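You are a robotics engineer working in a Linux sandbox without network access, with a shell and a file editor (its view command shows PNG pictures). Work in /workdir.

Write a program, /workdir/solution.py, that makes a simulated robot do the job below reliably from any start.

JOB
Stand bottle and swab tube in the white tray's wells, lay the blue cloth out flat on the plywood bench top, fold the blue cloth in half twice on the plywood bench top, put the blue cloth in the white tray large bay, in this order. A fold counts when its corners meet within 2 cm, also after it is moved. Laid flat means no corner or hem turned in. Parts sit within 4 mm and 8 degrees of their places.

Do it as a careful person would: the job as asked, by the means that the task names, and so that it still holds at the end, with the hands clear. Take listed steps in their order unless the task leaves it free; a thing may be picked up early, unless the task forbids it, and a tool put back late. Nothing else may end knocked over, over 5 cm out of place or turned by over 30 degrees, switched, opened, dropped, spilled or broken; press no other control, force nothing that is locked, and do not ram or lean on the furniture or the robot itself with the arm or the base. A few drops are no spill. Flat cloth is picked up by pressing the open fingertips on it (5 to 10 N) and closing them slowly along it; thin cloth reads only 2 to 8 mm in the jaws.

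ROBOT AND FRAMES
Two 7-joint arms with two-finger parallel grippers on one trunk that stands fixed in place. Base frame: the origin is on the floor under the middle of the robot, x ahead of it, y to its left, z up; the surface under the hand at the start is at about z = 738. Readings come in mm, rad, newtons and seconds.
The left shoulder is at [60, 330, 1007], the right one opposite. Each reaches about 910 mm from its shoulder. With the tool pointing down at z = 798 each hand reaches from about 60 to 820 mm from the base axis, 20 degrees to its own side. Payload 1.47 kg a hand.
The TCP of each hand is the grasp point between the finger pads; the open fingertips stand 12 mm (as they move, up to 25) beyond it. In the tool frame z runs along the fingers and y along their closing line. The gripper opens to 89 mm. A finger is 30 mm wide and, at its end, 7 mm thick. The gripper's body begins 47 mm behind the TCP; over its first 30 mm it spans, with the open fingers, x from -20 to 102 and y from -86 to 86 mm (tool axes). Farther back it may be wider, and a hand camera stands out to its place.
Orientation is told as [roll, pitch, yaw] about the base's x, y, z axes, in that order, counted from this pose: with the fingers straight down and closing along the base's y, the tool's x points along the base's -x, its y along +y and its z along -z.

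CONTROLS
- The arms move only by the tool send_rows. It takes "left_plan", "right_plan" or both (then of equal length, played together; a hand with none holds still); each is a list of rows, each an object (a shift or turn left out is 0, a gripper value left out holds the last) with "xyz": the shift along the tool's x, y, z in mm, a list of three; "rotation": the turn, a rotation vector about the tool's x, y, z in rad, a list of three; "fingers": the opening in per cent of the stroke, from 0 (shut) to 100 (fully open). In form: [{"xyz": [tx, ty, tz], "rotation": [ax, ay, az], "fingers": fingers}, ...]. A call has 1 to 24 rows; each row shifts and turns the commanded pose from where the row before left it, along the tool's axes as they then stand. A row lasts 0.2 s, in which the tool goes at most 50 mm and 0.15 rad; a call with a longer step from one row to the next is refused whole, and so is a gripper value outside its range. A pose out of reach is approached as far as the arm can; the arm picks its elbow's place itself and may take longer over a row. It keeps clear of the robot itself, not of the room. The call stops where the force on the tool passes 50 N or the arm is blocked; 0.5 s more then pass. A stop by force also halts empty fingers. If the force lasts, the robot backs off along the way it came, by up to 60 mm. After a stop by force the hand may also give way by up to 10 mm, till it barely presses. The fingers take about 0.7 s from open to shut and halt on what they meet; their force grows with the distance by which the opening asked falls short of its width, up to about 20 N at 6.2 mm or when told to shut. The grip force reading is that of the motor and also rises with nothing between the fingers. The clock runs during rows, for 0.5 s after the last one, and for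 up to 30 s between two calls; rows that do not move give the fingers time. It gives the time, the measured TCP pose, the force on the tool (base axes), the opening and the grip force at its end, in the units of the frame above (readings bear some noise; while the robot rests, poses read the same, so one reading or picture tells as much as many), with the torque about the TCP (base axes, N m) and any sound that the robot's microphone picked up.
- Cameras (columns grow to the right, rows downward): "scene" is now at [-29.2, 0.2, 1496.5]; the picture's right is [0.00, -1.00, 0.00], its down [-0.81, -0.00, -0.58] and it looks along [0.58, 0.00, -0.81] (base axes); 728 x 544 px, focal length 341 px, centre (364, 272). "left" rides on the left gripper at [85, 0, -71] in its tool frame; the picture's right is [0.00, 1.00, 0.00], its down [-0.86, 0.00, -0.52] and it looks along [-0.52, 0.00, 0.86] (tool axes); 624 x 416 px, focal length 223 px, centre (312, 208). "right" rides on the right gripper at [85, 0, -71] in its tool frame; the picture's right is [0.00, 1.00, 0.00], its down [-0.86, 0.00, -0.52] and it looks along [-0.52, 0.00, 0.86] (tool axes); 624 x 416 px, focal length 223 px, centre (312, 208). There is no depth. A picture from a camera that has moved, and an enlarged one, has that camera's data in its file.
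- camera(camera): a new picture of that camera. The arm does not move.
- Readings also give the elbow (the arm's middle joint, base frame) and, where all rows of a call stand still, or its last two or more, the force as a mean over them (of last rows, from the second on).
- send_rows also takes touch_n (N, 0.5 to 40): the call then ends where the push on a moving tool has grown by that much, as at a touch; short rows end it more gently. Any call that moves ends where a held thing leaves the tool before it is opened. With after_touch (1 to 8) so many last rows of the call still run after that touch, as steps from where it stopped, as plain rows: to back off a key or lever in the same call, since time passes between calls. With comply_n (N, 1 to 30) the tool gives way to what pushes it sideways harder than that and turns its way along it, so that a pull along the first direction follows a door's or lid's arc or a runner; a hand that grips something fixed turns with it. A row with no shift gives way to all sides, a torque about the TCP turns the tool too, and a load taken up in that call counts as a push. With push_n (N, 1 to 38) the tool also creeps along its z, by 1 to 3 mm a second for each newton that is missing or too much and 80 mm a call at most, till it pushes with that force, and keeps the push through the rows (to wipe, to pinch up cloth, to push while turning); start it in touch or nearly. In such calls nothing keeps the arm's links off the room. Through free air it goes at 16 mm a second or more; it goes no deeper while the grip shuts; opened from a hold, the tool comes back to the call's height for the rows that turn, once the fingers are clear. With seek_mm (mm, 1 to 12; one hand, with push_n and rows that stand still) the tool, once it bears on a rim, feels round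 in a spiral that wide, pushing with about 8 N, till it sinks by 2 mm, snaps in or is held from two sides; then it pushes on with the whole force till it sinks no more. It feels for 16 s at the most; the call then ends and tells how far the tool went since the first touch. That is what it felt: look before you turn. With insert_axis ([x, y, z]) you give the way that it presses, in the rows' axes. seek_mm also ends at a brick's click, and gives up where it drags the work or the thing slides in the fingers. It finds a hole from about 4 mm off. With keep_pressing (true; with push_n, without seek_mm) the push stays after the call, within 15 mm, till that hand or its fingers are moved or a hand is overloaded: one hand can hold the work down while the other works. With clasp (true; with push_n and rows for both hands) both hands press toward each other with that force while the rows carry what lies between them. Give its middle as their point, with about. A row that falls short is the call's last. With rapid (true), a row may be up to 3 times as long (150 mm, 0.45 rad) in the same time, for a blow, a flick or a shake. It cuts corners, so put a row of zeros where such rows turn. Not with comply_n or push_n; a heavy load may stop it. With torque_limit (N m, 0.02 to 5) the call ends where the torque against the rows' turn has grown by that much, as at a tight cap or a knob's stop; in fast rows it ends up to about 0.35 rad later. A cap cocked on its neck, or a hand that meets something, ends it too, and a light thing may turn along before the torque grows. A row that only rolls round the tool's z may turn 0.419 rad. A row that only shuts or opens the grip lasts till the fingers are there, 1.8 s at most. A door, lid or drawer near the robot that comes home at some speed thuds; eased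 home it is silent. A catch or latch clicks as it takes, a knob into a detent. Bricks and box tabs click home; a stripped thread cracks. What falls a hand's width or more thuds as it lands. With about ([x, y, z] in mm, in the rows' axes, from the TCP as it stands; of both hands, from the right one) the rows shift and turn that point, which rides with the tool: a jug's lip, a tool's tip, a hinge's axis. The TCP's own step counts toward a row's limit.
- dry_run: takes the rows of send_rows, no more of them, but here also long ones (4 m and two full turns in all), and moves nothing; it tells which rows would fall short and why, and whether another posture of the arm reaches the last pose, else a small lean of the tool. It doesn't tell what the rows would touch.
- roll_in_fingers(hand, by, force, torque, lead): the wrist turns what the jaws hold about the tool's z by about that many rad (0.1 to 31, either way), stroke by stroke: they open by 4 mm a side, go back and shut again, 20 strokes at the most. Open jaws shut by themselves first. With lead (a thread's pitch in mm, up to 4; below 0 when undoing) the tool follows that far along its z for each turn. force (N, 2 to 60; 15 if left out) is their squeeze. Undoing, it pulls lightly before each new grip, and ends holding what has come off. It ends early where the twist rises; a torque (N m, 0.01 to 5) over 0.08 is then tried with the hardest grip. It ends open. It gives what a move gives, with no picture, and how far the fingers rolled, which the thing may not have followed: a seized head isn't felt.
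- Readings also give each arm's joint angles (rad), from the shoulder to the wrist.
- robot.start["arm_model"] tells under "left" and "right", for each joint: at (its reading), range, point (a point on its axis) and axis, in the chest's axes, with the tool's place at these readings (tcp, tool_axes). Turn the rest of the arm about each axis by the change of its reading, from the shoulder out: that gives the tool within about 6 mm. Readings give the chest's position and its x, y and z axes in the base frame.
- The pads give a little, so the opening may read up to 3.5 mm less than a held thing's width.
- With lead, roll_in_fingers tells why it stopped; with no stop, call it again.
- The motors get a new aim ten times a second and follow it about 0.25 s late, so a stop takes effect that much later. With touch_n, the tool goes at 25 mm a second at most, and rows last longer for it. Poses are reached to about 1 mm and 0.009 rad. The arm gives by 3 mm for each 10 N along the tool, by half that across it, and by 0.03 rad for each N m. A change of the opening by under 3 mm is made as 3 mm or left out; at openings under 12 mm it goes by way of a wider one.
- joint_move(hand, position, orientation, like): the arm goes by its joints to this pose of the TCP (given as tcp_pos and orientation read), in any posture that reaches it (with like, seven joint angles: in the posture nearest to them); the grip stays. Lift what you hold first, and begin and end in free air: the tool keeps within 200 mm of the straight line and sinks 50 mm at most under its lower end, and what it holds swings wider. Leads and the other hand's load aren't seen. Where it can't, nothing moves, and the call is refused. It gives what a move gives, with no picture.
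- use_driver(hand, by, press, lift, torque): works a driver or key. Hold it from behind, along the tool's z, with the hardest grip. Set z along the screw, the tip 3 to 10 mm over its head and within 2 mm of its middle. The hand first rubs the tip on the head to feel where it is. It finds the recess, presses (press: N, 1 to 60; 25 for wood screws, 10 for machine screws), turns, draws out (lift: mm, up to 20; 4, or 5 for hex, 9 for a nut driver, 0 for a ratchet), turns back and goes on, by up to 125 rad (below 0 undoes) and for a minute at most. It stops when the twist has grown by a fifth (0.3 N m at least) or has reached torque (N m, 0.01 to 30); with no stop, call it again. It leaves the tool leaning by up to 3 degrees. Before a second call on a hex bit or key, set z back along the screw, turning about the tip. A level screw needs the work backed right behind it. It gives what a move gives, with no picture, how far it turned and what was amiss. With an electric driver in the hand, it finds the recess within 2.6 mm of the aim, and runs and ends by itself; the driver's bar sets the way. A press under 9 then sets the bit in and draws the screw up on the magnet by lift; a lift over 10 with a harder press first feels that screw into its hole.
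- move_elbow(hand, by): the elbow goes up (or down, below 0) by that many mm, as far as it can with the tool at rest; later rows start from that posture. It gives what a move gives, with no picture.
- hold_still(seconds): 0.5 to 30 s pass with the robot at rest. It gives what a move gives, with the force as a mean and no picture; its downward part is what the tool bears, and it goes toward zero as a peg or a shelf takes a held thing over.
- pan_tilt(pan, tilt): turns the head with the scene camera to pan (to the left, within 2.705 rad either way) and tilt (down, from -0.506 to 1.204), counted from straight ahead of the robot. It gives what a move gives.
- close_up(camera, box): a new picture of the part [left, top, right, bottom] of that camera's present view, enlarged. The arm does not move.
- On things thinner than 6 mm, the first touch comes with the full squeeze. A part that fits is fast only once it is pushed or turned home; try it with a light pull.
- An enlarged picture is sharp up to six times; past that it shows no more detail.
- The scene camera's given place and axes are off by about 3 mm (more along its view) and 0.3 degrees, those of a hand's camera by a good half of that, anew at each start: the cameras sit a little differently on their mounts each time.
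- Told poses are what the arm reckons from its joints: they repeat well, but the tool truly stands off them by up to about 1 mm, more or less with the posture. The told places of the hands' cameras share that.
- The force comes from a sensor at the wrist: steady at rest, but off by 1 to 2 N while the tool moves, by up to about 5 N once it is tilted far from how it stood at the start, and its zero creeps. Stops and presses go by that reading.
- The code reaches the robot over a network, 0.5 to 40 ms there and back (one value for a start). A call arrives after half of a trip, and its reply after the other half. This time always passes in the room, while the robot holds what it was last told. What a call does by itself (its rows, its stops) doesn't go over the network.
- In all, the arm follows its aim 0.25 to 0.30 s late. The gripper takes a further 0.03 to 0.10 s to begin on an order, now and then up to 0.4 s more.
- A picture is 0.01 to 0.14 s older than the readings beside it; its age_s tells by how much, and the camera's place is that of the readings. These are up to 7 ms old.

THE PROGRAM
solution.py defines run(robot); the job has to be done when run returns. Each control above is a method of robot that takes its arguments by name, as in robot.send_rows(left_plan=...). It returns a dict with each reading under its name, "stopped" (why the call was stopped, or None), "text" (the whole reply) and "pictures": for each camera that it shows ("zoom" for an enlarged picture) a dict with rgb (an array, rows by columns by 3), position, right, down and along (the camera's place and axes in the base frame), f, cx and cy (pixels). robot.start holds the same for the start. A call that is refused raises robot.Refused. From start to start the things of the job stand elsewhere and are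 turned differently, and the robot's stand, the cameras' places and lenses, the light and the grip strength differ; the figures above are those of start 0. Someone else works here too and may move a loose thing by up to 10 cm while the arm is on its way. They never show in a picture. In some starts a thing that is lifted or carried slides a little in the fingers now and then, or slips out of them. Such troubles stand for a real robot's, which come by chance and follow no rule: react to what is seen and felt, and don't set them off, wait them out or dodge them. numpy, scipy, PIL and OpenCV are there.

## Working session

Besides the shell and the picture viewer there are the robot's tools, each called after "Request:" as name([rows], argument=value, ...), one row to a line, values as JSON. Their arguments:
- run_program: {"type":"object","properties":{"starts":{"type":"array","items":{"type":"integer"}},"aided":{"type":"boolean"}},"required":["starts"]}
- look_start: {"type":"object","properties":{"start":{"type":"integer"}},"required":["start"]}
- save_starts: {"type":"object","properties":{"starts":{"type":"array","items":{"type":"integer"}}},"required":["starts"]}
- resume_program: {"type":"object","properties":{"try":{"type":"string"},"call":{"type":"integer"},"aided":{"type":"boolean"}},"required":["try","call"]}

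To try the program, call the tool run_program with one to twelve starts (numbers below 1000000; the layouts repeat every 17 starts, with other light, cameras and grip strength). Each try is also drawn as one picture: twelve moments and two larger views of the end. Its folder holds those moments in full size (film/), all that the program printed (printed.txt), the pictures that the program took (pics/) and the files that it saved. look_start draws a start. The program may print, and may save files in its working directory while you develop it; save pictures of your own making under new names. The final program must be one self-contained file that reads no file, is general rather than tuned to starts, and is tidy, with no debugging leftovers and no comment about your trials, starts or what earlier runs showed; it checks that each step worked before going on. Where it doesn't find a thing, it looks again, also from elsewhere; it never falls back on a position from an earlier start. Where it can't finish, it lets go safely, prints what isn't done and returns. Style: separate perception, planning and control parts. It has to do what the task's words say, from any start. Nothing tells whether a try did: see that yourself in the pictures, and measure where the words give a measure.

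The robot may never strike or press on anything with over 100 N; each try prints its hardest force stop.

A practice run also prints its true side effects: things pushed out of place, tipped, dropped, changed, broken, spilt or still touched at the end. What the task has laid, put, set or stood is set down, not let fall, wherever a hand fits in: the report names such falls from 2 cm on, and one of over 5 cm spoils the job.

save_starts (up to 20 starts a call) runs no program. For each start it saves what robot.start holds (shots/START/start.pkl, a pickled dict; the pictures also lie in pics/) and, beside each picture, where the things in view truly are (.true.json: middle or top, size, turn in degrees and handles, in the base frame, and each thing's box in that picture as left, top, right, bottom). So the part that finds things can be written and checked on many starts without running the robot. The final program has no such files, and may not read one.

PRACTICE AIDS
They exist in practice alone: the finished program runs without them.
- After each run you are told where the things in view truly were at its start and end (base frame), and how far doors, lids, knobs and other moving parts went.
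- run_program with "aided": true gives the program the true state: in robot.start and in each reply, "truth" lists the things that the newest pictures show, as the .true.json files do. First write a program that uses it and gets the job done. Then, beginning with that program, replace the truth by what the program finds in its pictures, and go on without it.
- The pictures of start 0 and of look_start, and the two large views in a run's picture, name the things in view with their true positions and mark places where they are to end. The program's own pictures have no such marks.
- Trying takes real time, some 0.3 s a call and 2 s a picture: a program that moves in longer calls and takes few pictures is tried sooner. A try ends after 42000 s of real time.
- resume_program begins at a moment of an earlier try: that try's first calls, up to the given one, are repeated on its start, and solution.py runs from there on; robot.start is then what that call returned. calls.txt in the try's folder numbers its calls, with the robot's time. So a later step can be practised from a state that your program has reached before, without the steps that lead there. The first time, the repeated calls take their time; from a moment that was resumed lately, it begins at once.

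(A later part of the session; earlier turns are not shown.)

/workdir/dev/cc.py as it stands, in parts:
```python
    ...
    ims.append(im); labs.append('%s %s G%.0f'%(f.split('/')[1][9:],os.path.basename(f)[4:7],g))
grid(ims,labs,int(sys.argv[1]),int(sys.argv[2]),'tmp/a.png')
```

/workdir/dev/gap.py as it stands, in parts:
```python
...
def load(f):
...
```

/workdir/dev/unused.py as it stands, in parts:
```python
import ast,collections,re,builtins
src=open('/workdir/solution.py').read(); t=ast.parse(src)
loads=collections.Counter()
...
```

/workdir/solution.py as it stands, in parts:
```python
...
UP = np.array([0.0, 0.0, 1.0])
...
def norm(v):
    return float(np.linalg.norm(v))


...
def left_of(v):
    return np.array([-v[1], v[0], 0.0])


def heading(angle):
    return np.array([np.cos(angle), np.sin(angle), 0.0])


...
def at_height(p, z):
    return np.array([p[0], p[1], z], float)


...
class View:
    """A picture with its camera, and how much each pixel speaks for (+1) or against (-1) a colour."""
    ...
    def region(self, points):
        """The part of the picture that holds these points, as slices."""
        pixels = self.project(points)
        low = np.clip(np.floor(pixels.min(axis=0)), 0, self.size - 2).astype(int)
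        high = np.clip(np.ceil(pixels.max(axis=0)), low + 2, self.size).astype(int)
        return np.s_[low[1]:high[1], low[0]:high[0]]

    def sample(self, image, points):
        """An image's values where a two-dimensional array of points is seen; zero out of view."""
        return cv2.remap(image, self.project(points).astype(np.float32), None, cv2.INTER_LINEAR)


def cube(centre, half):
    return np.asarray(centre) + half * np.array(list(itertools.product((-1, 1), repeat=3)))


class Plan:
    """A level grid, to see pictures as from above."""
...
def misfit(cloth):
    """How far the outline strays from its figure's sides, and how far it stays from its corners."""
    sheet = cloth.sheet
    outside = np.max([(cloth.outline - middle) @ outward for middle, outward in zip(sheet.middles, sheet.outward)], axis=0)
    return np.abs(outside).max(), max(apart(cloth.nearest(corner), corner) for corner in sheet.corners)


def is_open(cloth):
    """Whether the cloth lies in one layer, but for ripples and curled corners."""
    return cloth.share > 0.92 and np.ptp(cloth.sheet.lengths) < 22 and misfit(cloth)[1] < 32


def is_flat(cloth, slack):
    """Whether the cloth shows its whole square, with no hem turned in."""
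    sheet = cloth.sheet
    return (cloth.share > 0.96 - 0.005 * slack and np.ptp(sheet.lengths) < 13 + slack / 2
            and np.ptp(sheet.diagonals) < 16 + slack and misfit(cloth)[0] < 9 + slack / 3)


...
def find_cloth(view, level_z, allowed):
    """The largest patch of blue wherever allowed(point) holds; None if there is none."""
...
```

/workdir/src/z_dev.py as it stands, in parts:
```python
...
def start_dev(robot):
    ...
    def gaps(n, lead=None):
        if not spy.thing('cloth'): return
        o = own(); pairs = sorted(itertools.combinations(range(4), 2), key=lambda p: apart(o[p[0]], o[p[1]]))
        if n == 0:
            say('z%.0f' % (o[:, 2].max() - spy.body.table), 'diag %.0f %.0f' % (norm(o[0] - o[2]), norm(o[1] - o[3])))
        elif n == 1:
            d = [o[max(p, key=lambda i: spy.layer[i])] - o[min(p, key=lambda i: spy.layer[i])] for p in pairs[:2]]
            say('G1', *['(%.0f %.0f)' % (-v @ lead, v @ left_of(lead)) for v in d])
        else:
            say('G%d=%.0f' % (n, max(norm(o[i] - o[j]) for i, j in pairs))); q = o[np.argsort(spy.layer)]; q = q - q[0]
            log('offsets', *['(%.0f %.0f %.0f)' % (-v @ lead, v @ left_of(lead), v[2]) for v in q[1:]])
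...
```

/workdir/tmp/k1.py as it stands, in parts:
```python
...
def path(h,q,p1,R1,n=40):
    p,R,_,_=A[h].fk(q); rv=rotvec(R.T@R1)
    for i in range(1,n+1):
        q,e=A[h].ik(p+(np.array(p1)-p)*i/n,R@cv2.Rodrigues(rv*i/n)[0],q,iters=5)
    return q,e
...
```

Request:
run_program(starts=[200,201,202,203,204,205,206,207,208,209], aided=false)

```text
start 200: the program ran to its end; ended at 1642 s after 879 calls; force stops 0; side effects: none; picture: runs/074_start200/film.png
truly, at the start (base frame, mm): orange cleaner bottle middle [476.0, -141.0, 756.0], turned -92.0 degrees; green swab tube middle [454.0, -210.0, 750.0], turned -75.0 degrees; blue cloth middle [639.0, -135.0, 757.0], its own corners [[770.0, -172.0, 738.0], [710.0, -98.0, 738.0], [558.0, -88.0, 738.0], [600.0, -204.0, 744.0]], 28% lying open; plywood bench top top [658.0, 326.0, 737.0], turned -78.0 degrees; white tray large bay top [410.0, 375.0, 741.0], turned -78.0 degrees; white cleaning tray middle [447.0, 383.0, 752.0], turned -78.0 degrees
truly, at the end (base frame, mm): orange cleaner bottle middle [547.0, 458.0, 803.0], turned -59.0 degrees; green swab tube middle [569.0, 352.0, 783.0], turned -84.0 degrees; blue cloth middle [417.0, 376.0, 744.0], its own corners [[355.0, 284.0, 747.0], [357.0, 283.0, 742.0], [356.0, 286.0, 742.0], [354.0, 284.0, 748.0]], 27% lying open; plywood bench top top [658.0, 326.0, 737.0], turned -78.0 degrees; white tray large bay top [410.0, 375.0, 741.0], turned -78.0 degrees; white cleaning tray middle [447.0, 383.0, 752.0], turned -78.0 degrees
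The cloth lies flat.
The fold is uneven; its sides measure 322 158 306 165 mm.
The cloth lies flat.
The corners lie 7 mm apart.
The fold is uneven; its sides measure 168 179 168 167 mm.
The cloth lies flat.
The corners lie 12 mm apart.
The corners lie 5 mm apart.
Done.

start 201: the program ran to its end; ended at 786 s after 427 calls; force stops 0; side effects: none; picture: runs/074_start201/film.png
truly, at the start (base frame, mm): orange cleaner bottle middle [352.0, -143.0, 749.0], turned -85.0 degrees; green swab tube middle [388.0, -241.0, 743.0], turned -87.0 degrees; blue cloth middle [559.0, -216.0, 752.0], its own corners [[680.0, -276.0, 731.0], [634.0, -194.0, 731.0], [485.0, -154.0, 734.0], [512.0, -273.0, 751.0]], 27% lying open; plywood bench top top [656.0, 233.0, 730.0], turned -88.0 degrees; white tray large bay top [420.0, 324.0, 734.0], turned -88.0 degrees; white cleaning tray middle [457.0, 326.0, 745.0], turned -88.0 degrees
truly, at the end (base frame, mm): orange cleaner bottle middle [568.0, 383.0, 795.0], turned -74.0 degrees; green swab tube middle [571.0, 275.0, 776.0], turned -17.0 degrees; blue cloth middle [410.0, 315.0, 737.0], its own corners [[336.0, 235.0, 735.0], [337.0, 234.0, 735.0], [330.0, 232.0, 738.0], [332.0, 236.0, 739.0]], 27% lying open; plywood bench top top [656.0, 233.0, 730.0], turned -88.0 degrees; white tray large bay top [419.0, 324.0, 734.0], turned -88.0 degrees; white cleaning tray middle [457.0, 325.0, 745.0], turned -88.0 degrees
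The cloth lies flat.
The corners lie 3 mm apart.
The corners lie 2 mm apart.
Done.

start 202: the program ran to its end; ended at 819 s after 450 calls; force stops 0; side effects: none; picture: runs/074_start202/film.png
truly, at the start (base frame, mm): orange cleaner bottle middle [358.0, -112.0, 751.0], turned -103.0 degrees; green swab tube middle [355.0, -205.0, 745.0], turned -83.0 degrees; blue cloth middle [518.0, -154.0, 753.0], its own corners [[634.0, -227.0, 733.0], [596.0, -140.0, 733.0], [452.0, -79.0, 737.0], [460.0, -209.0, 740.0]], 28% lying open; plywood bench top top [666.0, 281.0, 732.0], turned -94.0 degrees; white tray large bay top [442.0, 399.0, 736.0], turned -94.0 degrees; white cleaning tray middle [480.0, 396.0, 747.0], turned -94.0 degrees
truly, at the end (base frame, mm): orange cleaner bottle middle [597.0, 441.0, 797.0], turned -69.0 degrees; green swab tube middle [589.0, 333.0, 778.0], turned -69.0 degrees; blue cloth middle [437.0, 401.0, 739.0], its own corners [[349.0, 331.0, 738.0], [353.0, 329.0, 737.0], [351.0, 331.0, 737.0], [351.0, 329.0, 742.0]], 27% lying open; plywood bench top top [666.0, 281.0, 732.0], turned -94.0 degrees; white tray large bay top [442.0, 399.0, 736.0], turned -94.0 degrees; white cleaning tray middle [480.0, 396.0, 747.0], turned -94.0 degrees; test monitor middle [623.0, -618.0, 829.0], turned -94.0 degrees
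The cloth lies flat.
The corners lie 6 mm apart.
The corners lie 5 mm apart.
Done.

start 203: the program ran to its end; ended at 2407 s after 1294 calls; force stops 0; side effects: none; picture: runs/074_start203/film.png
truly, at the start (base frame, mm): orange cleaner bottle middle [400.0, -189.0, 758.0], turned -94.0 degrees; green swab tube middle [409.0, -248.0, 753.0], turned -84.0 degrees; blue cloth middle [558.0, -215.0, 761.0], its own corners [[684.0, -268.0, 741.0], [632.0, -189.0, 741.0], [481.0, -158.0, 743.0], [515.0, -276.0, 759.0]], 27% lying open; plywood bench top top [631.0, 238.0, 740.0], turned -85.0 degrees; white tray large bay top [391.0, 316.0, 744.0], turned -85.0 degrees; white cleaning tray middle [427.0, 320.0, 754.0], turned -85.0 degrees
truly, at the end (base frame, mm): orange cleaner bottle middle [534.0, 383.0, 803.0], turned -15.0 degrees; green swab tube middle [543.0, 277.0, 784.0], turned -29.0 degrees; blue cloth middle [390.0, 313.0, 747.0], its own corners [[318.0, 224.0, 748.0], [324.0, 228.0, 745.0], [318.0, 232.0, 744.0], [322.0, 226.0, 749.0]], 25% lying open; plywood bench top top [631.0, 238.0, 740.0], turned -85.0 degrees; white tray large bay top [392.0, 316.0, 744.0], turned -85.0 degrees; white cleaning tray middle [428.0, 320.0, 754.0], turned -85.0 degrees
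The cloth lies flat.
The fold is uneven; its sides measure 171 182 170 161 mm.
The cloth lies flat.
The fold is uneven; its sides measure 318 169 304 169 mm.
The cloth lies flat.
The fold is uneven; its sides measure 189 171 171 165 mm.
The cloth lies flat.
The corners lie 4 mm apart.
The corners lie 5 mm apart.
Done.

start 204: the program ran to its end; ended at 3844 s after 2091 calls; force stops 0; side effects: none; picture: runs/074_start204/film.png
truly, at the start (base frame, mm): orange cleaner bottle middle [381.0, -198.0, 757.0], turned -98.0 degrees; green swab tube middle [392.0, -288.0, 751.0], turned -100.0 degrees; blue cloth middle [565.0, -233.0, 760.0], its own corners [[686.0, -295.0, 739.0], [641.0, -213.0, 739.0], [492.0, -171.0, 742.0], [517.0, -290.0, 759.0]], 27% lying open; plywood bench top top [669.0, 214.0, 738.0], turned -89.0 degrees; white tray large bay top [434.0, 308.0, 742.0], turned -89.0 degrees; white cleaning tray middle [471.0, 309.0, 753.0], turned -89.0 degrees
truly, at the end (base frame, mm): orange cleaner bottle middle [584.0, 366.0, 803.0], turned -77.0 degrees; green swab tube middle [585.0, 258.0, 783.0], turned -164.0 degrees; blue cloth middle [560.0, -31.0, 741.0], its own corners [[392.0, 133.0, 744.0], [712.0, 111.0, 746.0], [726.0, -186.0, 745.0], [407.0, -190.0, 739.0]], 95% lying open; plywood bench top top [669.0, 214.0, 738.0], turned -89.0 degrees; white tray large bay top [435.0, 309.0, 742.0], turned -89.0 degrees; white cleaning tray middle [472.0, 309.0, 753.0], turned -89.0 degrees
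The swab tube slipped.
The swab tube slipped.
The cloth lies flat.
The corners lie 7 mm apart.
The cloth lies flat.
The corners lie 14 mm apart.
The fold is uneven; its sides measure 176 169 165 169 mm.
Stopped: Failure('the cloth could not be laid flat').
Not done: lay the cloth out flat, fold it twice and put it in the large bay.

start 205: the program ran to its end; ended at 909 s after 490 calls; force stops 0; side effects: none; picture: runs/074_start205/film.png
truly, at the start (base frame, mm): orange cleaner bottle middle [436.0, -287.0, 761.0], turned -100.0 degrees; green swab tube middle [441.0, -367.0, 756.0], turned -106.0 degrees; blue cloth middle [597.0, -334.0, 764.0], its own corners [[709.0, -410.0, 744.0], [674.0, -322.0, 744.0], [532.0, -265.0, 745.0], [542.0, -390.0, 755.0]], 26% lying open; plywood bench top top [752.0, 98.0, 743.0], turned -96.0 degrees; white tray large bay top [532.0, 220.0, 747.0], turned -96.0 degrees; white cleaning tray middle [568.0, 216.0, 757.0], turned -96.0 degrees
truly, at the end (base frame, mm): orange cleaner bottle middle [680.0, 257.0, 805.0], turned -54.0 degrees; green swab tube middle [668.0, 154.0, 786.0], turned -86.0 degrees; blue cloth middle [525.0, 224.0, 749.0], its own corners [[437.0, 154.0, 752.0], [442.0, 153.0, 750.0], [438.0, 159.0, 747.0], [438.0, 154.0, 753.0]], 26% lying open; plywood bench top top [752.0, 98.0, 743.0], turned -96.0 degrees; white tray large bay top [531.0, 223.0, 747.0], turned -96.0 degrees; white cleaning tray middle [567.0, 219.0, 757.0], turned -96.0 degrees
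The cloth lies flat.
The corners lie 7 mm apart.
The corners lie 3 mm apart.
Done.

start 206: the program ran to its end; ended at 720 s after 403 calls; force stops 0; side effects: none; picture: runs/074_start206/film.png
truly, at the start (base frame, mm): orange cleaner bottle middle [427.0, -161.0, 760.0], turned -85.0 degrees; green swab tube middle [424.0, -218.0, 754.0], turned -91.0 degrees; blue cloth middle [579.0, -156.0, 762.0], its own corners [[704.0, -212.0, 742.0], [654.0, -131.0, 742.0], [504.0, -99.0, 742.0], [529.0, -219.0, 753.0]], 28% lying open; plywood bench top top [659.0, 296.0, 742.0], turned -86.0 degrees; white tray large bay top [421.0, 378.0, 745.0], turned -86.0 degrees; white cleaning tray middle [457.0, 381.0, 756.0], turned -86.0 degrees; test monitor middle [754.0, -599.0, 838.0], turned -86.0 degrees
truly, at the end (base frame, mm): orange cleaner bottle middle [561.0, 439.0, 804.0], turned -57.0 degrees; green swab tube middle [569.0, 336.0, 785.0], turned -72.0 degrees; blue cloth middle [418.0, 374.0, 748.0], its own corners [[341.0, 288.0, 750.0], [349.0, 291.0, 748.0], [344.0, 293.0, 746.0], [344.0, 292.0, 752.0]], 26% lying open; plywood bench top top [659.0, 296.0, 742.0], turned -86.0 degrees; white tray large bay top [421.0, 378.0, 745.0], turned -86.0 degrees; white cleaning tray middle [457.0, 380.0, 756.0], turned -86.0 degrees
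The cloth lies flat.
The corners lie 4 mm apart.
The corners lie 1 mm apart.
Done.

start 207: the program ran to its end; ended at 596 s after 320 calls; force stops 0; side effects: none; picture: runs/074_start207/film.png
truly, at the start (base frame, mm): orange cleaner bottle middle [358.0, -181.0, 756.0], turned -83.0 degrees; green swab tube middle [299.0, -245.0, 751.0], turned -83.0 degrees; blue cloth middle [484.0, -222.0, 760.0], its own corners [[600.0, -291.0, 738.0], [561.0, -205.0, 738.0], [417.0, -152.0, 738.0], [430.0, -278.0, 743.0]], 26% lying open; plywood bench top top [625.0, 218.0, 738.0], turned -93.0 degrees; white tray large bay top [399.0, 332.0, 742.0], turned -93.0 degrees; white cleaning tray middle [436.0, 329.0, 752.0], turned -93.0 degrees
truly, at the end (base frame, mm): orange cleaner bottle middle [551.0, 376.0, 802.0], turned -103.0 degrees; green swab tube middle [544.0, 268.0, 782.0], turned -70.0 degrees; blue cloth middle [391.0, 332.0, 744.0], its own corners [[302.0, 258.0, 745.0], [309.0, 262.0, 743.0], [307.0, 261.0, 742.0], [306.0, 261.0, 755.0]], 27% lying open; plywood bench top top [625.0, 218.0, 738.0], turned -93.0 degrees; white tray large bay top [399.0, 332.0, 742.0], turned -93.0 degrees; white cleaning tray middle [436.0, 329.0, 752.0], turned -93.0 degrees; test monitor middle [596.0, -682.0, 834.0], turned -93.0 degrees
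The cloth lies flat.
The corners lie 1 mm apart.
The corners lie 1 mm apart.
Done.

start 208: the program ran to its end; ended at 515 s after 279 calls; force stops 0; side effects: none; picture: runs/074_start208/film.png
truly, at the start (base frame, mm): orange cleaner bottle middle [358.0, -93.0, 751.0], turned -111.0 degrees; green swab tube middle [397.0, -184.0, 745.0], turned -67.0 degrees; blue cloth middle [552.0, -158.0, 754.0], its own corners [[660.0, -241.0, 733.0], [630.0, -152.0, 733.0], [492.0, -84.0, 736.0], [496.0, -205.0, 754.0]], 27% lying open; plywood bench top top [735.0, 262.0, 733.0], turned -99.0 degrees; white tray large bay top [522.0, 398.0, 736.0], turned -99.0 degrees; white cleaning tray middle [558.0, 392.0, 747.0], turned -99.0 degrees
truly, at the end (base frame, mm): orange cleaner bottle middle [676.0, 426.0, 796.0], turned -73.0 degrees; green swab tube middle [659.0, 323.0, 777.0], turned -85.0 degrees; blue cloth middle [518.0, 393.0, 739.0], its own corners [[426.0, 323.0, 739.0], [430.0, 324.0, 738.0], [434.0, 323.0, 737.0], [432.0, 325.0, 737.0]], 27% lying open; plywood bench top top [735.0, 262.0, 733.0], turned -99.0 degrees; white tray large bay top [522.0, 398.0, 736.0], turned -99.0 degrees; white cleaning tray middle [558.0, 392.0, 747.0], turned -99.0 degrees; test monitor middle [617.0, -630.0, 829.0], turned -99.0 degrees
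The cloth lies flat.
The corners lie 9 mm apart.
The corners lie 2 mm apart.
Done.

start 209: the program ran to its end; ended at 745 s after 396 calls; force stops 0; side effects: none; picture: runs/074_start209/film.png
truly, at the start (base frame, mm): orange cleaner bottle middle [419.0, -183.0, 762.0], turned -96.0 degrees; green swab tube middle [418.0, -252.0, 756.0], turned -100.0 degrees; blue cloth middle [567.0, -228.0, 765.0], its own corners [[683.0, -297.0, 745.0], [643.0, -211.0, 745.0], [497.0, -161.0, 748.0], [517.0, -282.0, 765.0]], 26% lying open; plywood bench top top [694.0, 213.0, 744.0], turned -92.0 degrees; white tray large bay top [467.0, 320.0, 748.0], turned -92.0 degrees; white cleaning tray middle [503.0, 319.0, 758.0], turned -92.0 degrees
truly, at the end (base frame, mm): orange cleaner bottle middle [611.0, 366.0, 806.0], turned -76.0 degrees; green swab tube middle [609.0, 264.0, 787.0], turned -7.0 degrees; blue cloth middle [461.0, 313.0, 750.0], its own corners [[380.0, 235.0, 756.0], [383.0, 234.0, 755.0], [384.0, 236.0, 752.0], [382.0, 235.0, 752.0]], 27% lying open; plywood bench top top [694.0, 213.0, 744.0], turned -92.0 degrees; white tray large bay top [467.0, 320.0, 748.0], turned -92.0 degrees; white cleaning tray middle [503.0, 319.0, 758.0], turned -92.0 degrees
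The cloth lies flat.
The corners lie 9 mm apart.
The corners lie 2 mm apart.
Done.
```

```bash
cd /workdir; cmp solution.py tmp/sol_u1.py && echo same; ls runs/074_start204 runs/074_start204/film; ls runs/074_start204/pics | wc -l; ls runs/074_start204/pics | tail -8; head -c 1200 runs/074_start204/calls.txt; ls -la --time-style=full-iso runs/074_start*/printed.txt
```

```text
same
runs/074_start204:
calls.txt
film
film.png
pics
printed.txt
solution.py

runs/074_start204/film:
00_0s.png
01_88s.png
02_177s.png
03_432s.png
04_737s.png
05_1062s.png
06_1456s.png
07_1939s.png
08_2260s.png
09_2778s.png
10_3245s.png
11_3844s.png
1016
984_zoom.json
984_zoom.png
988_left.json
988_left.png
989_right.json
989_right.png
999_left.json
999_left.png
1 4.0 s send_rows
2 4.0 s close_up
3 4.2 s camera
4 7.8 s send_rows
5 7.8 s close_up
6 9.0 s send_rows
7 11.3 s send_rows
8 13.2 s send_rows
9 16.8 s send_rows
10 20.7 s send_rows
11 20.7 s close_up
12 21.9 s send_rows
13 24.1 s send_rows
14 26.0 s send_rows
15 29.9 s send_rows
16 29.9 s close_up
17 30.1 s camera
18 30.1 s close_up
19 34.2 s joint_move
20 35.9 s send_rows
21 35.9 s close_up
22 37.1 s send_rows
23 39.6 s send_rows
24 41.3 s send_rows
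25 42.5 s send_rows
26 45.6 s send_rows
27 45.6 s close_up
28 46.7 s send_rows
29 49.1 s send_rows
30 50.4 s send_rows
31 51.7 s send_rows
32 53.0 s send_rows
33 58.2 s send_rows
34 58.2 s close_up
35 62.5 s send_rows
36 62.5 s close_up
37 63.5 s send_rows
38 66.9 s send_rows
39 68.6 s send_rows
40 69.9 s send_rows
41 72.9 s send_rows
42 72.9 s close_up
43 72.9 s close_up
44 74.6 s send_rows
45 77.9 s send_rows
46 79.2 s send_rows
47 80.6 s send_rows
48 81.9 s send_rows
49 84.7 s send_rows
50 84.7 s close_up
51 84.9 s close_up
52 87.7 s joint_move
53 89.6 s send_rows
54 89.7 s close_up
55 90.9 s send_rows
56 93.5 s send_rows
57 95.1 s send_rows
58 96.3 s send_rows
59 101.0 s send_rows
60 101.0 s close_up
61 101.9 s send_rows
62 104.5 s -rw-r--r-- 1 agent agent 270 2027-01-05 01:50:14.224735170 +0000 runs/074_start200/printed.txt
-rw-r--r-- 1 agent agent  83 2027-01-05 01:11:35.860637386 +0000 runs/074_start201/printed.txt
-rw-r--r-- 1 agent agent  83 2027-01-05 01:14:40.776645185 +0000 runs/074_start202/printed.txt
-rw-r--r-- 1 agent agent 320 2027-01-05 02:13:47.252794770 +0000 runs/074_start203/printed.txt
-rw-r--r-- 1 agent agent 334 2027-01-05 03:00:17.736912468 +0000 runs/074_start204/printed.txt
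-rw-r--r-- 1 agent agent  83 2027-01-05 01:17:52.124653256 +0000 runs/074_start205/printed.txt
-rw-r--r-- 1 agent agent  83 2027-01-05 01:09:42.676632612 +0000 runs/074_start206/printed.txt
-rw-r--r-- 1 agent agent  83 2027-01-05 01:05:59.568623201 +0000 runs/074_start207/printed.txt
-rw-r--r-- 1 agent agent  83 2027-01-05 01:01:58.116613017 +0000 runs/074_start208/printed.txt
-rw-r--r-- 1 agent agent  83 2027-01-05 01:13:34.928642408 +0000 runs/074_start209/printed.txt
```

View /workdir/runs/074_start204/film.png

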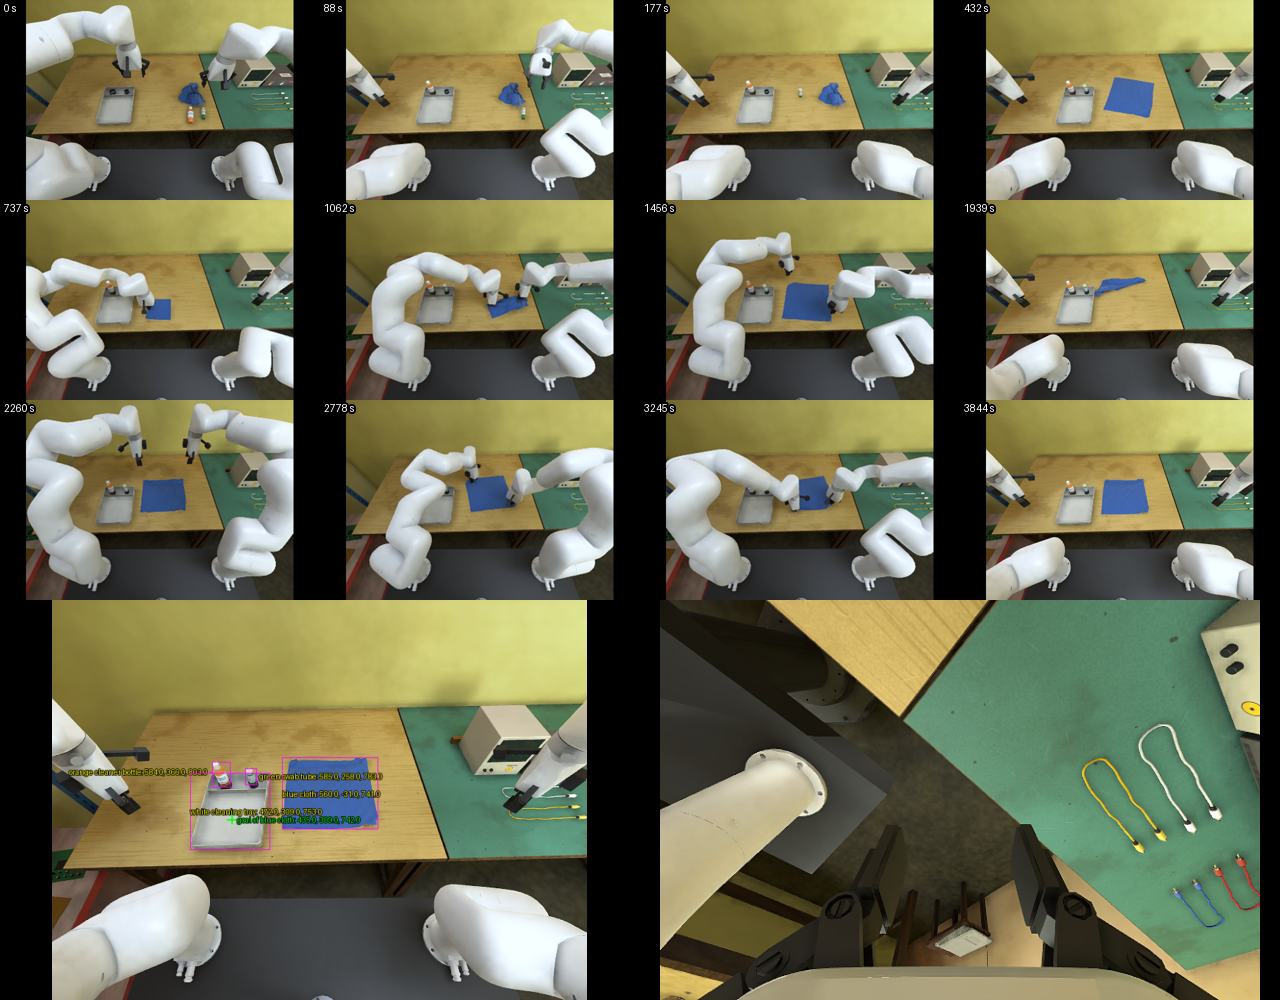

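```bash
cd /workdir && cat > dev/fin.py <<'E'
exec(open('/workdir/solution.py').read())
import glob,json,os
END={200:([547,458,803],[569,352,783],[447,383],-78,[[355,284,747],[357,283,742],[356,286,742],[354,284,748]]),
201:([568,383,795],[571,275,776],[457,325],-88,[[336,235,735],[337,234,735],[330,232,738],[332,236,739]]),
202:([597,441,797],[589,333,778],[480,396],-94,[[349,331,738],[353,329,737],[351,331,737],[351,329,742]]),
203:([534,383,803],[543,277,784],[428,320],-85,[[318,224,748],[324,228,745],[318,232,744],[322,226,749]]),
205:([680,257,805],[668,154,786],[567,219],-96,[[437,154,752],[442,153,750],[438,159,747],[438,154,753]]),
206:([561,439,804],[569,336,785],[457,380],-86,[[341,288,750],[349,291,748],[344,293,746],[344,292,752]]),
207:([551,376,802],[544,268,782],[436,329],-93,[[302,258,745],[309,262,743],[307,261,742],[306,261,755]]),
208:([676,426,796],[659,323,777],[558,392],-99,[[426,323,739],[430,324,738],[434,323,737],[432,325,737]]),
209:([611,366,806],[609,264,787],[503,319],-92,[[380,235,756],[383,234,755],[384,236,752],[382,235,752]])}
ims=[]
for s,(b,t,c,a,o) in END.items():
    ah=heading(np.radians(a+90)); c=np.r_[c,0]
    f=lambda p:'(%.0f %.0f)'%((p-c)@ah,(p-c)@left_of(ah))
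    print(s,'bottle',f(np.array(b)),'tube',f(np.array(t)),'gap %.0f'%max(norm(np.subtract(p,q)) for p,q in itertools.combinations(o,2)))
    fs=sorted(glob.glob(f'runs/074_start{s}/pics/*.json'),key=lambda f:int(os.path.basename(f).split('_')[0]))
    j=json.load(open(fs[-1])); im=cv2.imread(fs[-1][:-4]+'png')
    if s==200: print(j)
    try:
        v=View(dict(j,rgb=im[:,:,::-1])); r=v.region(cube(at_height(c,770),165)*[1,1,0.3]+UP*540); im=im[r]
    except Exception as e: print(e)
    im=cv2.resize(im,(400,330)); cv2.putText(im,str(s),(5,20),0,0.7,(0,0,255),2); ims.append(im)
cv2.imwrite('tmp/a.png',np.vstack([np.hstack(ims[i:i+3]) for i in (0,3,6)]))
E
python dev/fin.py
```

```text
200 bottle (113 53) tube (113 -56) gap 7
{'position': [-27.5, 10.8, 1499.8], 'right': [0.1438, -0.9896, 0.0], 'down': [-0.7776, -0.113, -0.6186], 'along': [0.6121, 0.0889, -0.7857], 'f': 565.4, 'cx': 331.6, 'cy': 238.0, 'age_s': 0.036}
201 bottle (113 54) tube (112 -54) gap 8
202 bottle (114 53) tube (113 -55) gap 5
203 bottle (111 54) tube (111 -53) gap 9
205 bottle (108 50) tube (107 -54) gap 8
206 bottle (108 52) tube (109 -52) gap 9
207 bottle (112 53) tube (111 -55) gap 13
208 bottle (111 52) tube (111 -52) gap 8
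209 bottle (106 51) tube (108 -51) gap 6
```

View /workdir/tmp/a.png

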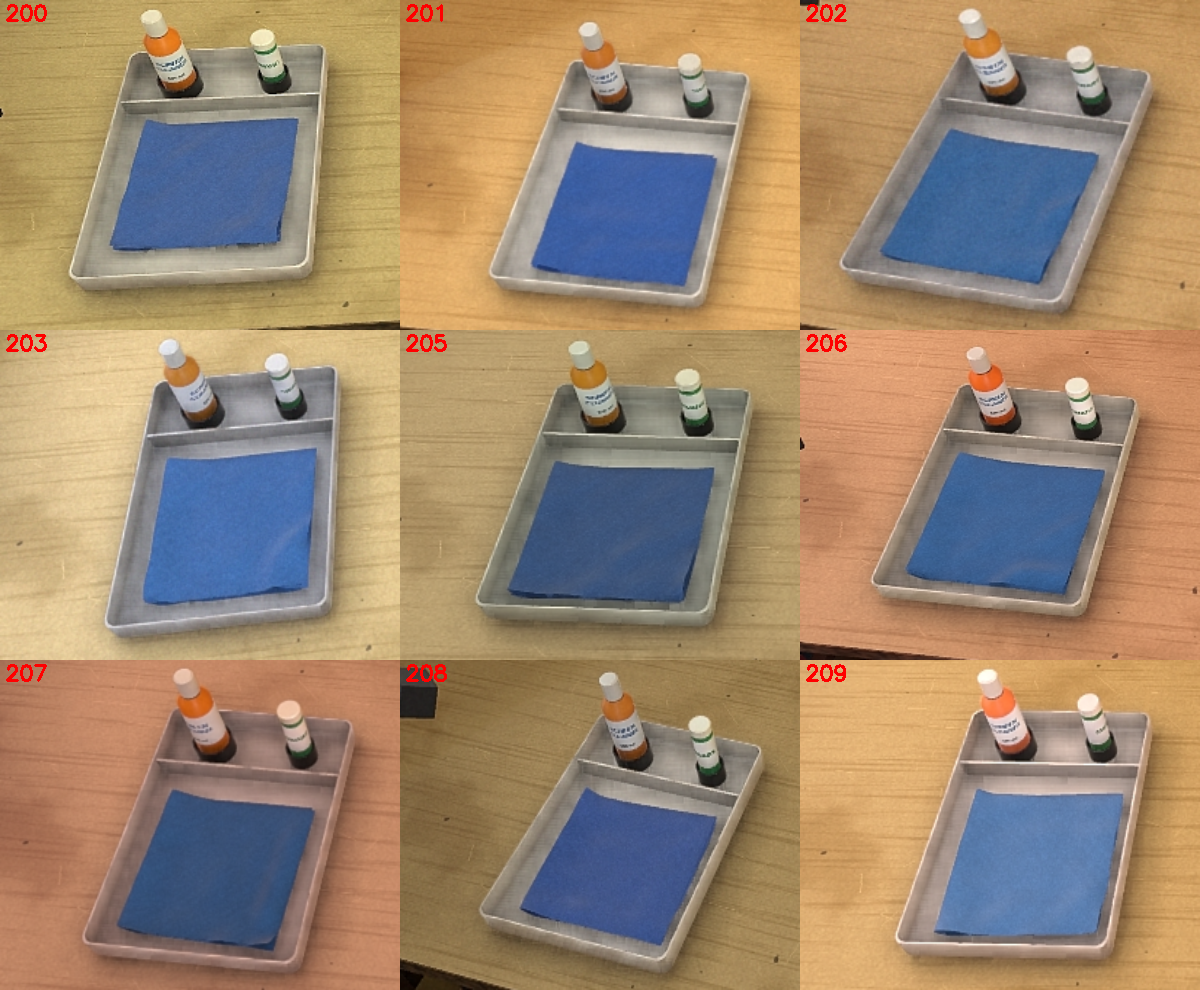

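```bash
cd /workdir && cat > dev/hist.py <<'E'
exec(open('/workdir/solution.py').read())
import glob,json,os,sys,pickle
run,table=sys.argv[1],float(sys.argv[2])
fs=sorted(glob.glob(f'runs/{run}/pics/*.json'),key=lambda f:int(os.path.basename(f).split('_')[0]))
calls={int(l.split()[0]):float(l.split()[1]) for l in open(f'runs/{run}/calls.txt') if l[0].isdigit()}
sc=[(int(os.path.basename(f).split('_')[0]),f,json.load(open(f))) for f in fs if 'zoom' in f]
sc=[s for s in sc if s[2]['position'][2]>1400]; ns={s[0] for s in sc}; out=[]
for n,f,j in sc:
    if n-1 not in ns or n+1 in ns: continue
    im=cv2.imread(f[:-4]+'png'); v=View(dict(j,rgb=im[:,:,::-1])); c=find_cloth(v,table+2,lambda p:True)
    if c is None: continue
    print(n,'t%.0f'%calls[n],'A%.3f'%c.share,c.sheet.lengths.round().astype(int),'d%.0f'%np.ptp(c.sheet.diagonals),'m%.0f/%.0f'%misfit(c),'O'*bool(is_open(c)),'F'*bool(is_flat(c,3)),end=' | ')
    pl=Plan(c.middle-230,c.middle+230,table+2,2.0); top=v.sample(im,pl.points).transpose(1,0,2)[::-1,::-1].copy()
    cv2.putText(top,'%d'%n,(3,14),0,0.5,(0,0,255),1); out.append((n,top))
pickle.dump(out,open('tmp/hist.pkl','wb'))
E
python dev/hist.py 074_start204 738
```

```text
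64 t107 A0.256 [180 229 143 148] d42 m19/28   | 152 t264 A0.259 [182 228 142 150] d41 m19/30   | 171 t304 A0.551 [261 168 338 263] d111 m39/41   | 192 t340 A0.891 [291 344 330 302] d55 m21/23   | 209 t369 A0.969 [326 331 333 320] d8 m9/13 O F | 236 t410 A0.970 [325 331 333 320] d9 m9/12 O F | 261 t454 A0.975 [327 331 332 322] d5 m7/10 O F | 289 t514 A0.974 [327 330 332 322] d5 m7/10 O F | 314 t553 A0.974 [327 330 332 322] d4 m7/10 O F | 334 t591 A0.981 [327 327 334 330] d1 m11/10 O  | 349 t613 A0.985 [326 330 330 332] d1 m7/10 O F | 375 t660 A0.986 [327 329 330 333] d2 m7/10 O F | 400 t709 A0.988 [327 330 331 332] d0 m8/10 O F | 423 t753 A0.500 [333 164 332 167] d4 m5/4   | 453 t814 A0.256 [168 170 166 168] d5 m5/4   | 471 t856 A0.257 [172 169 164 168] d6 m3/4   | 485 t884 A0.250 [176 162 164 165] d3 m7/9   | 498 t904 A0.250 [176 160 164 166] d2 m7/9   | 512 t936 A0.251 [175 160 165 168] d3 m7/10   | 525 t968 A0.248 [175 157 166 166] d5 m8/11   | 544 t1007 A0.245 [179 143 164 177] d6 m16/21   | 561 t1044 A0.178 [101 207 126 161] d12 m17/25   | 579 t1088 A0.261 [141 205 162 228] d116 m16/28   | 596 t1126 A0.245 [112 238 119 247] d52 m29/23   | 616 t1162 A0.303 [243 114 303 143] d13 m16/25   | 636 t1193 A0.548 [395 303 111 298] d117 m22/47   | 654 t1224 A0.934 [317 321 333 320] d15 m18/24 O  | 667 t1246 A0.967 [331 321 332 327] d4 m16/22 O  | 693 t1293 A0.984 [333 332 329 329] d16 m16/23 O  | 717 t1341 A0.994 [335 334 329 330] d6 m15/22 O  | 743 t1387 A0.903 [319 304 323 323] d28 m18/27   | 763 t1415 A0.927 [327 324 304 328] d15 m14/20   | 776 t1438 A0.963 [327 322 329 328] d12 m16/23 O  | 802 t1480 A0.963 [328 323 328 328] d11 m17/26 O  | 828 t1530 A0.970 [328 326 328 328] d5 m17/25 O  | 854 t1582 A0.973 [327 327 330 328] d8 m16/24 O  | 880 t1622 A0.974 [328 328 329 328]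 d6 m17/24 O  | 900 t1652 A0.986 [333 323 331 333] d3 m6/7 O F | 914 t1677 A0.993 [330 333 327 335] d2 m5/7 O F | 938 t1721 A0.994 [330 334 328 334] d4 m5/6 O F | 962 t1774 A0.995 [330 333 328 334] d3 m4/5 O F | 984 t1818 A0.497 [335 164 331 167] d5 m7/8   | 1014 t1891 A0.255 [168 169 169 166] d1 m6/10   | 1031 t1939 A0.254 [169 171 165 165] d1 m7/10   | 1045 t1964 A0.260 [177 169 165 169] d11 m11/16   | 1061 t1998 A0.168 [113 147 146 147] d36 m14/20   | 1080 t2041 A0.357 [459 141 280 142] d5 m25/47   | 1101 t2095 A0.340 [451  93 289 158] d34 m22/16   | 1118 t2137 A0.352 [446 127 186 220] d84 m35/33   | 1134 t2173 A0.357 [461 151 187 208] d59 m34/32   | 1155 t2218 A0.367 [158 144 236 444] d68 m35/50   | 1172 t2258 A0.254 [122 208 262 413] d276 m22/121   | 1188 t2287 A0.265 [175 352 112 306] d206 m32/62   | 1205 t2316 A0.312 [192 420 101 305] d202 m32/70   | 1224 t2346 A0.722 [279 323 252 285] d47 m25/27   | 1244 t2376 A0.904 [322 304 332 307] d33 m7/8   | 1257 t2396 A0.961 [323 329 329 326] d36 m11/15 O  | 1281 t2436 A0.962 [323 329 328 326] d38 m11/15 O  | 1305 t2478 A0.956 [321 320 329 330] d15 m14/21 O  | 1329 t2516 A0.913 [309 313 322 328] d35 m17/26   | 1346 t2542 A0.962 [328 323 324 333] d11 m14/20 O  | 1359 t2563 A0.966 [324 328 324 334] d9 m13/19 O  | 1382 t2598 A0.967 [327 324 327 333] d10 m14/19 O  | 1408 t2654 A0.972 [328 324 328 334] d7 m14/19 O  | 1431 t2700 A0.981 [330 330 327 331] d13 m13/19 O  | 1456 t2741 A0.985 [329 329 329 333] d5 m13/18 O  | 1474 t2768 A0.949 [333 331 309 326] d19 m17/23   | 1489 t2790 A0.967 [334 329 323 325] d14 m18/25 O  | 1513 t2839 A0.969 [335 330 322 324] d16 m17/24 O  | 1537 t2881 A0.922 [318 314 324 322] d0 m17/25 O  | 1561 t2922 A0.891 [311 307 322 317] d31 m18/27   | 1578 t2947 A0.913 [297 328 321 325] d6 m15/21   | 1591 t2967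 A0.945 [318 323 331 323] d15 m14/19 O  | 1616 t3012 A0.945 [317 323 332 323] d15 m14/19 O  | 1641 t3061 A0.970 [321 332 332 326] d9 m15/23 O  | 1664 t3105 A0.972 [323 332 331 327] d8 m16/24 O  | 1690 t3147 A0.974 [325 330 330 328] d5 m16/23 O  | 1707 t3171 A0.920 [324 323 311 321] d8 m26/35   | 1721 t3197 A0.964 [334 326 324 323] d13 m19/26 O  | 1746 t3233 A0.963 [334 326 324 323] d12 m19/26 O  | 1770 t3279 A0.976 [330 327 326 331] d5 m19/27 O  | 1794 t3317 A0.976 [330 327 327 331] d6 m18/27 O  | 1818 t3359 A0.977 [330 328 326 331] d5 m18/27 O  | 1836 t3385 A0.951 [313 332 327 329] d19 m15/21 O  | 1849 t3406 A0.967 [322 329 334 325] d22 m14/19 O  | 1874 t3453 A0.968 [322 329 335 325] d23 m14/20 O  | 1898 t3509 A0.945 [326 328 322 319] d10 m15/21 O  | 1921 t3547 A0.927 [320 327 323 313] d17 m15/20 O  | 1948 t3588 A0.939 [319 330 327 315] d7 m14/20 O  | 1967 t3618 A0.945 [331 323 321 320] d11 m21/30 O  | 1981 t3640 A0.962 [331 325 319 332] d17 m19/27 O  | 2004 t3674 A0.962 [331 325 319 331] d17 m19/26 O  | 2029 t3731 A0.982 [332 330 326 331] d0 m19/27 O  | 2053 t3772 A0.982 [332 330 326 331] d0 m19/27 O  | 2077 t3809 A0.980 [332 329 326 331] d2 m19/27 O  | 2091 t3844 A0.886 [327 279 331 322] d30 m18/27   | Traceback (most recent call last):
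  File "/workdir/dev/hist.py", line 12, in <module>
    print(n,'t%.0f'%calls[n],'A%.3f'%c.share,c.sheet.lengths.round().astype(int),'d%.0f'%np.ptp(c.sheet.diagonals),'m%.0f/%.0f'%misfit(c),'O'*bool(is_open(c)),'F'*bool(is_flat(c,3)),end=' | ')
                    ~~~~~^^^
KeyError: 2110
```

```bash
cd /workdir && sed -i "s/calls\[n\]/calls.get(n,0)/" dev/hist.py && python dev/hist.py 074_start204 738 >/dev/null; python - <<'E'
import pickle,cv2,numpy as np
o=pickle.load(open('/workdir/tmp/hist.pkl','rb'))
o=[t for n,t in o if n in (471,485,498,512,525,544,1031,1045) or n>=1224]
o=[cv2.resize(t,(170,170),interpolation=cv2.INTER_AREA) for t in o]
while len(o)%8: o.append(o[0]*0)
cv2.imwrite('/workdir/tmp/a.png',np.vstack([np.hstack(o[i:i+8]) for i in range(0,len(o),8)]))
E
```

```text
(no output)
```

View /workdir/tmp/a.png

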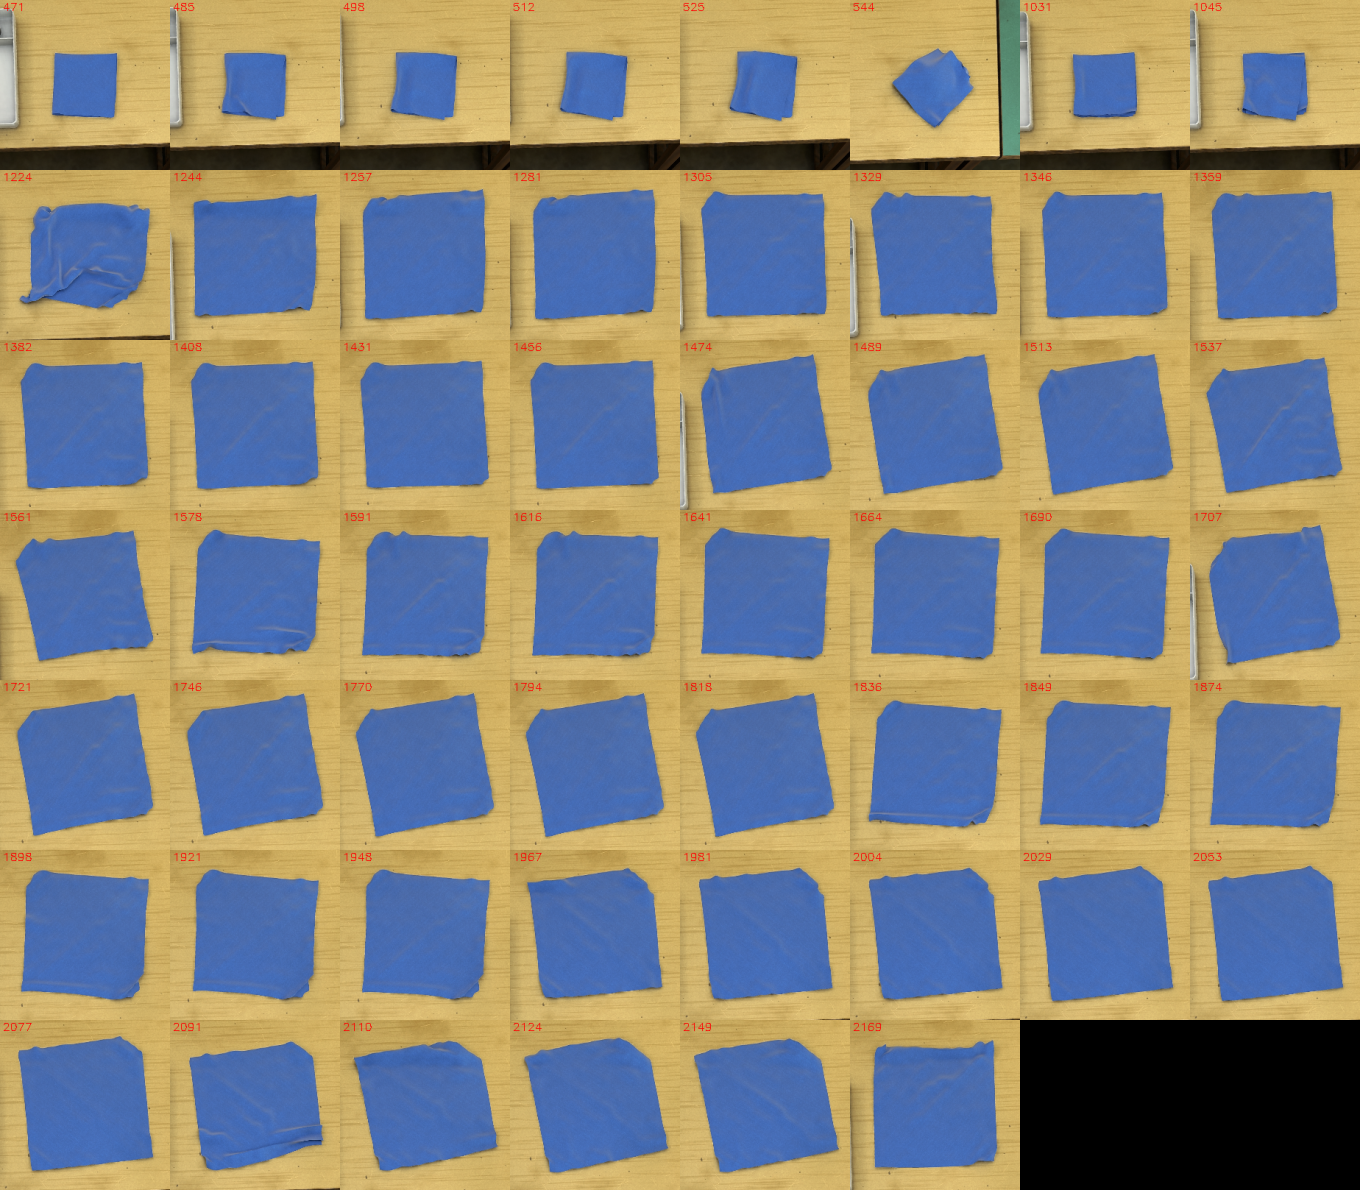

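```bash
cd /workdir && awk '$2>=775 && $2<=900 {printf "%s:%s:%s ", $1,$2,substr($4,1,4)}' runs/074_start204/calls.txt; echo; ls runs/074_start204/pics | grep png | awk -F_ '$1>=450 && $1<=490' | tr '\n' ' '
```

```text
432:776.9:send 433:776.9:clos 434:777.1:clos 435:782.4:send 436:782.4:came 437:783.4:send 438:785.4:send 439:786.3:send 440:789.1:send 441:790.6:send 442:794.0:send 443:796.3:send 444:798.1:send 445:802.2:send 446:802.2:clos 447:802.4:clos 448:807.6:send 449:807.7:came 450:808.6:send 451:810.9:send 452:811.8:send 453:814.0:send 454:815.5:send 455:818.9:send 456:821.2:send 457:823.0:send 458:827.2:send 459:827.2:clos 460:827.4:clos 461:832.7:send 462:832.7:came 463:833.7:send 464:835.7:send 465:836.7:send 466:839.0:send 467:845.0:send 468:847.5:send 469:849.9:send 470:851.6:send 471:855.8:send 472:855.8:clos 473:856.0:clos 474:860.1:join 475:861.9:send 476:861.9:clos 477:862.9:send 478:864.8:send 479:865.8:send 480:868.1:send 481:870.0:send 482:874.8:send 483:877.5:send 484:882.9:send 485:884.4:send 486:886.3:send 487:887.6:send 488:889.0:send 489:893.5:send 490:893.5:clos 491:893.7:clos 492:897.8:send 493:897.8:clos 494:897.8:came 495:898.9:send 
452_zoom.png 453_zoom.png 455_zoom.png 459_left.png 470_zoom.png 471_zoom.png 473_left.png 484_zoom.png 485_zoom.png 487_left.png 
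```

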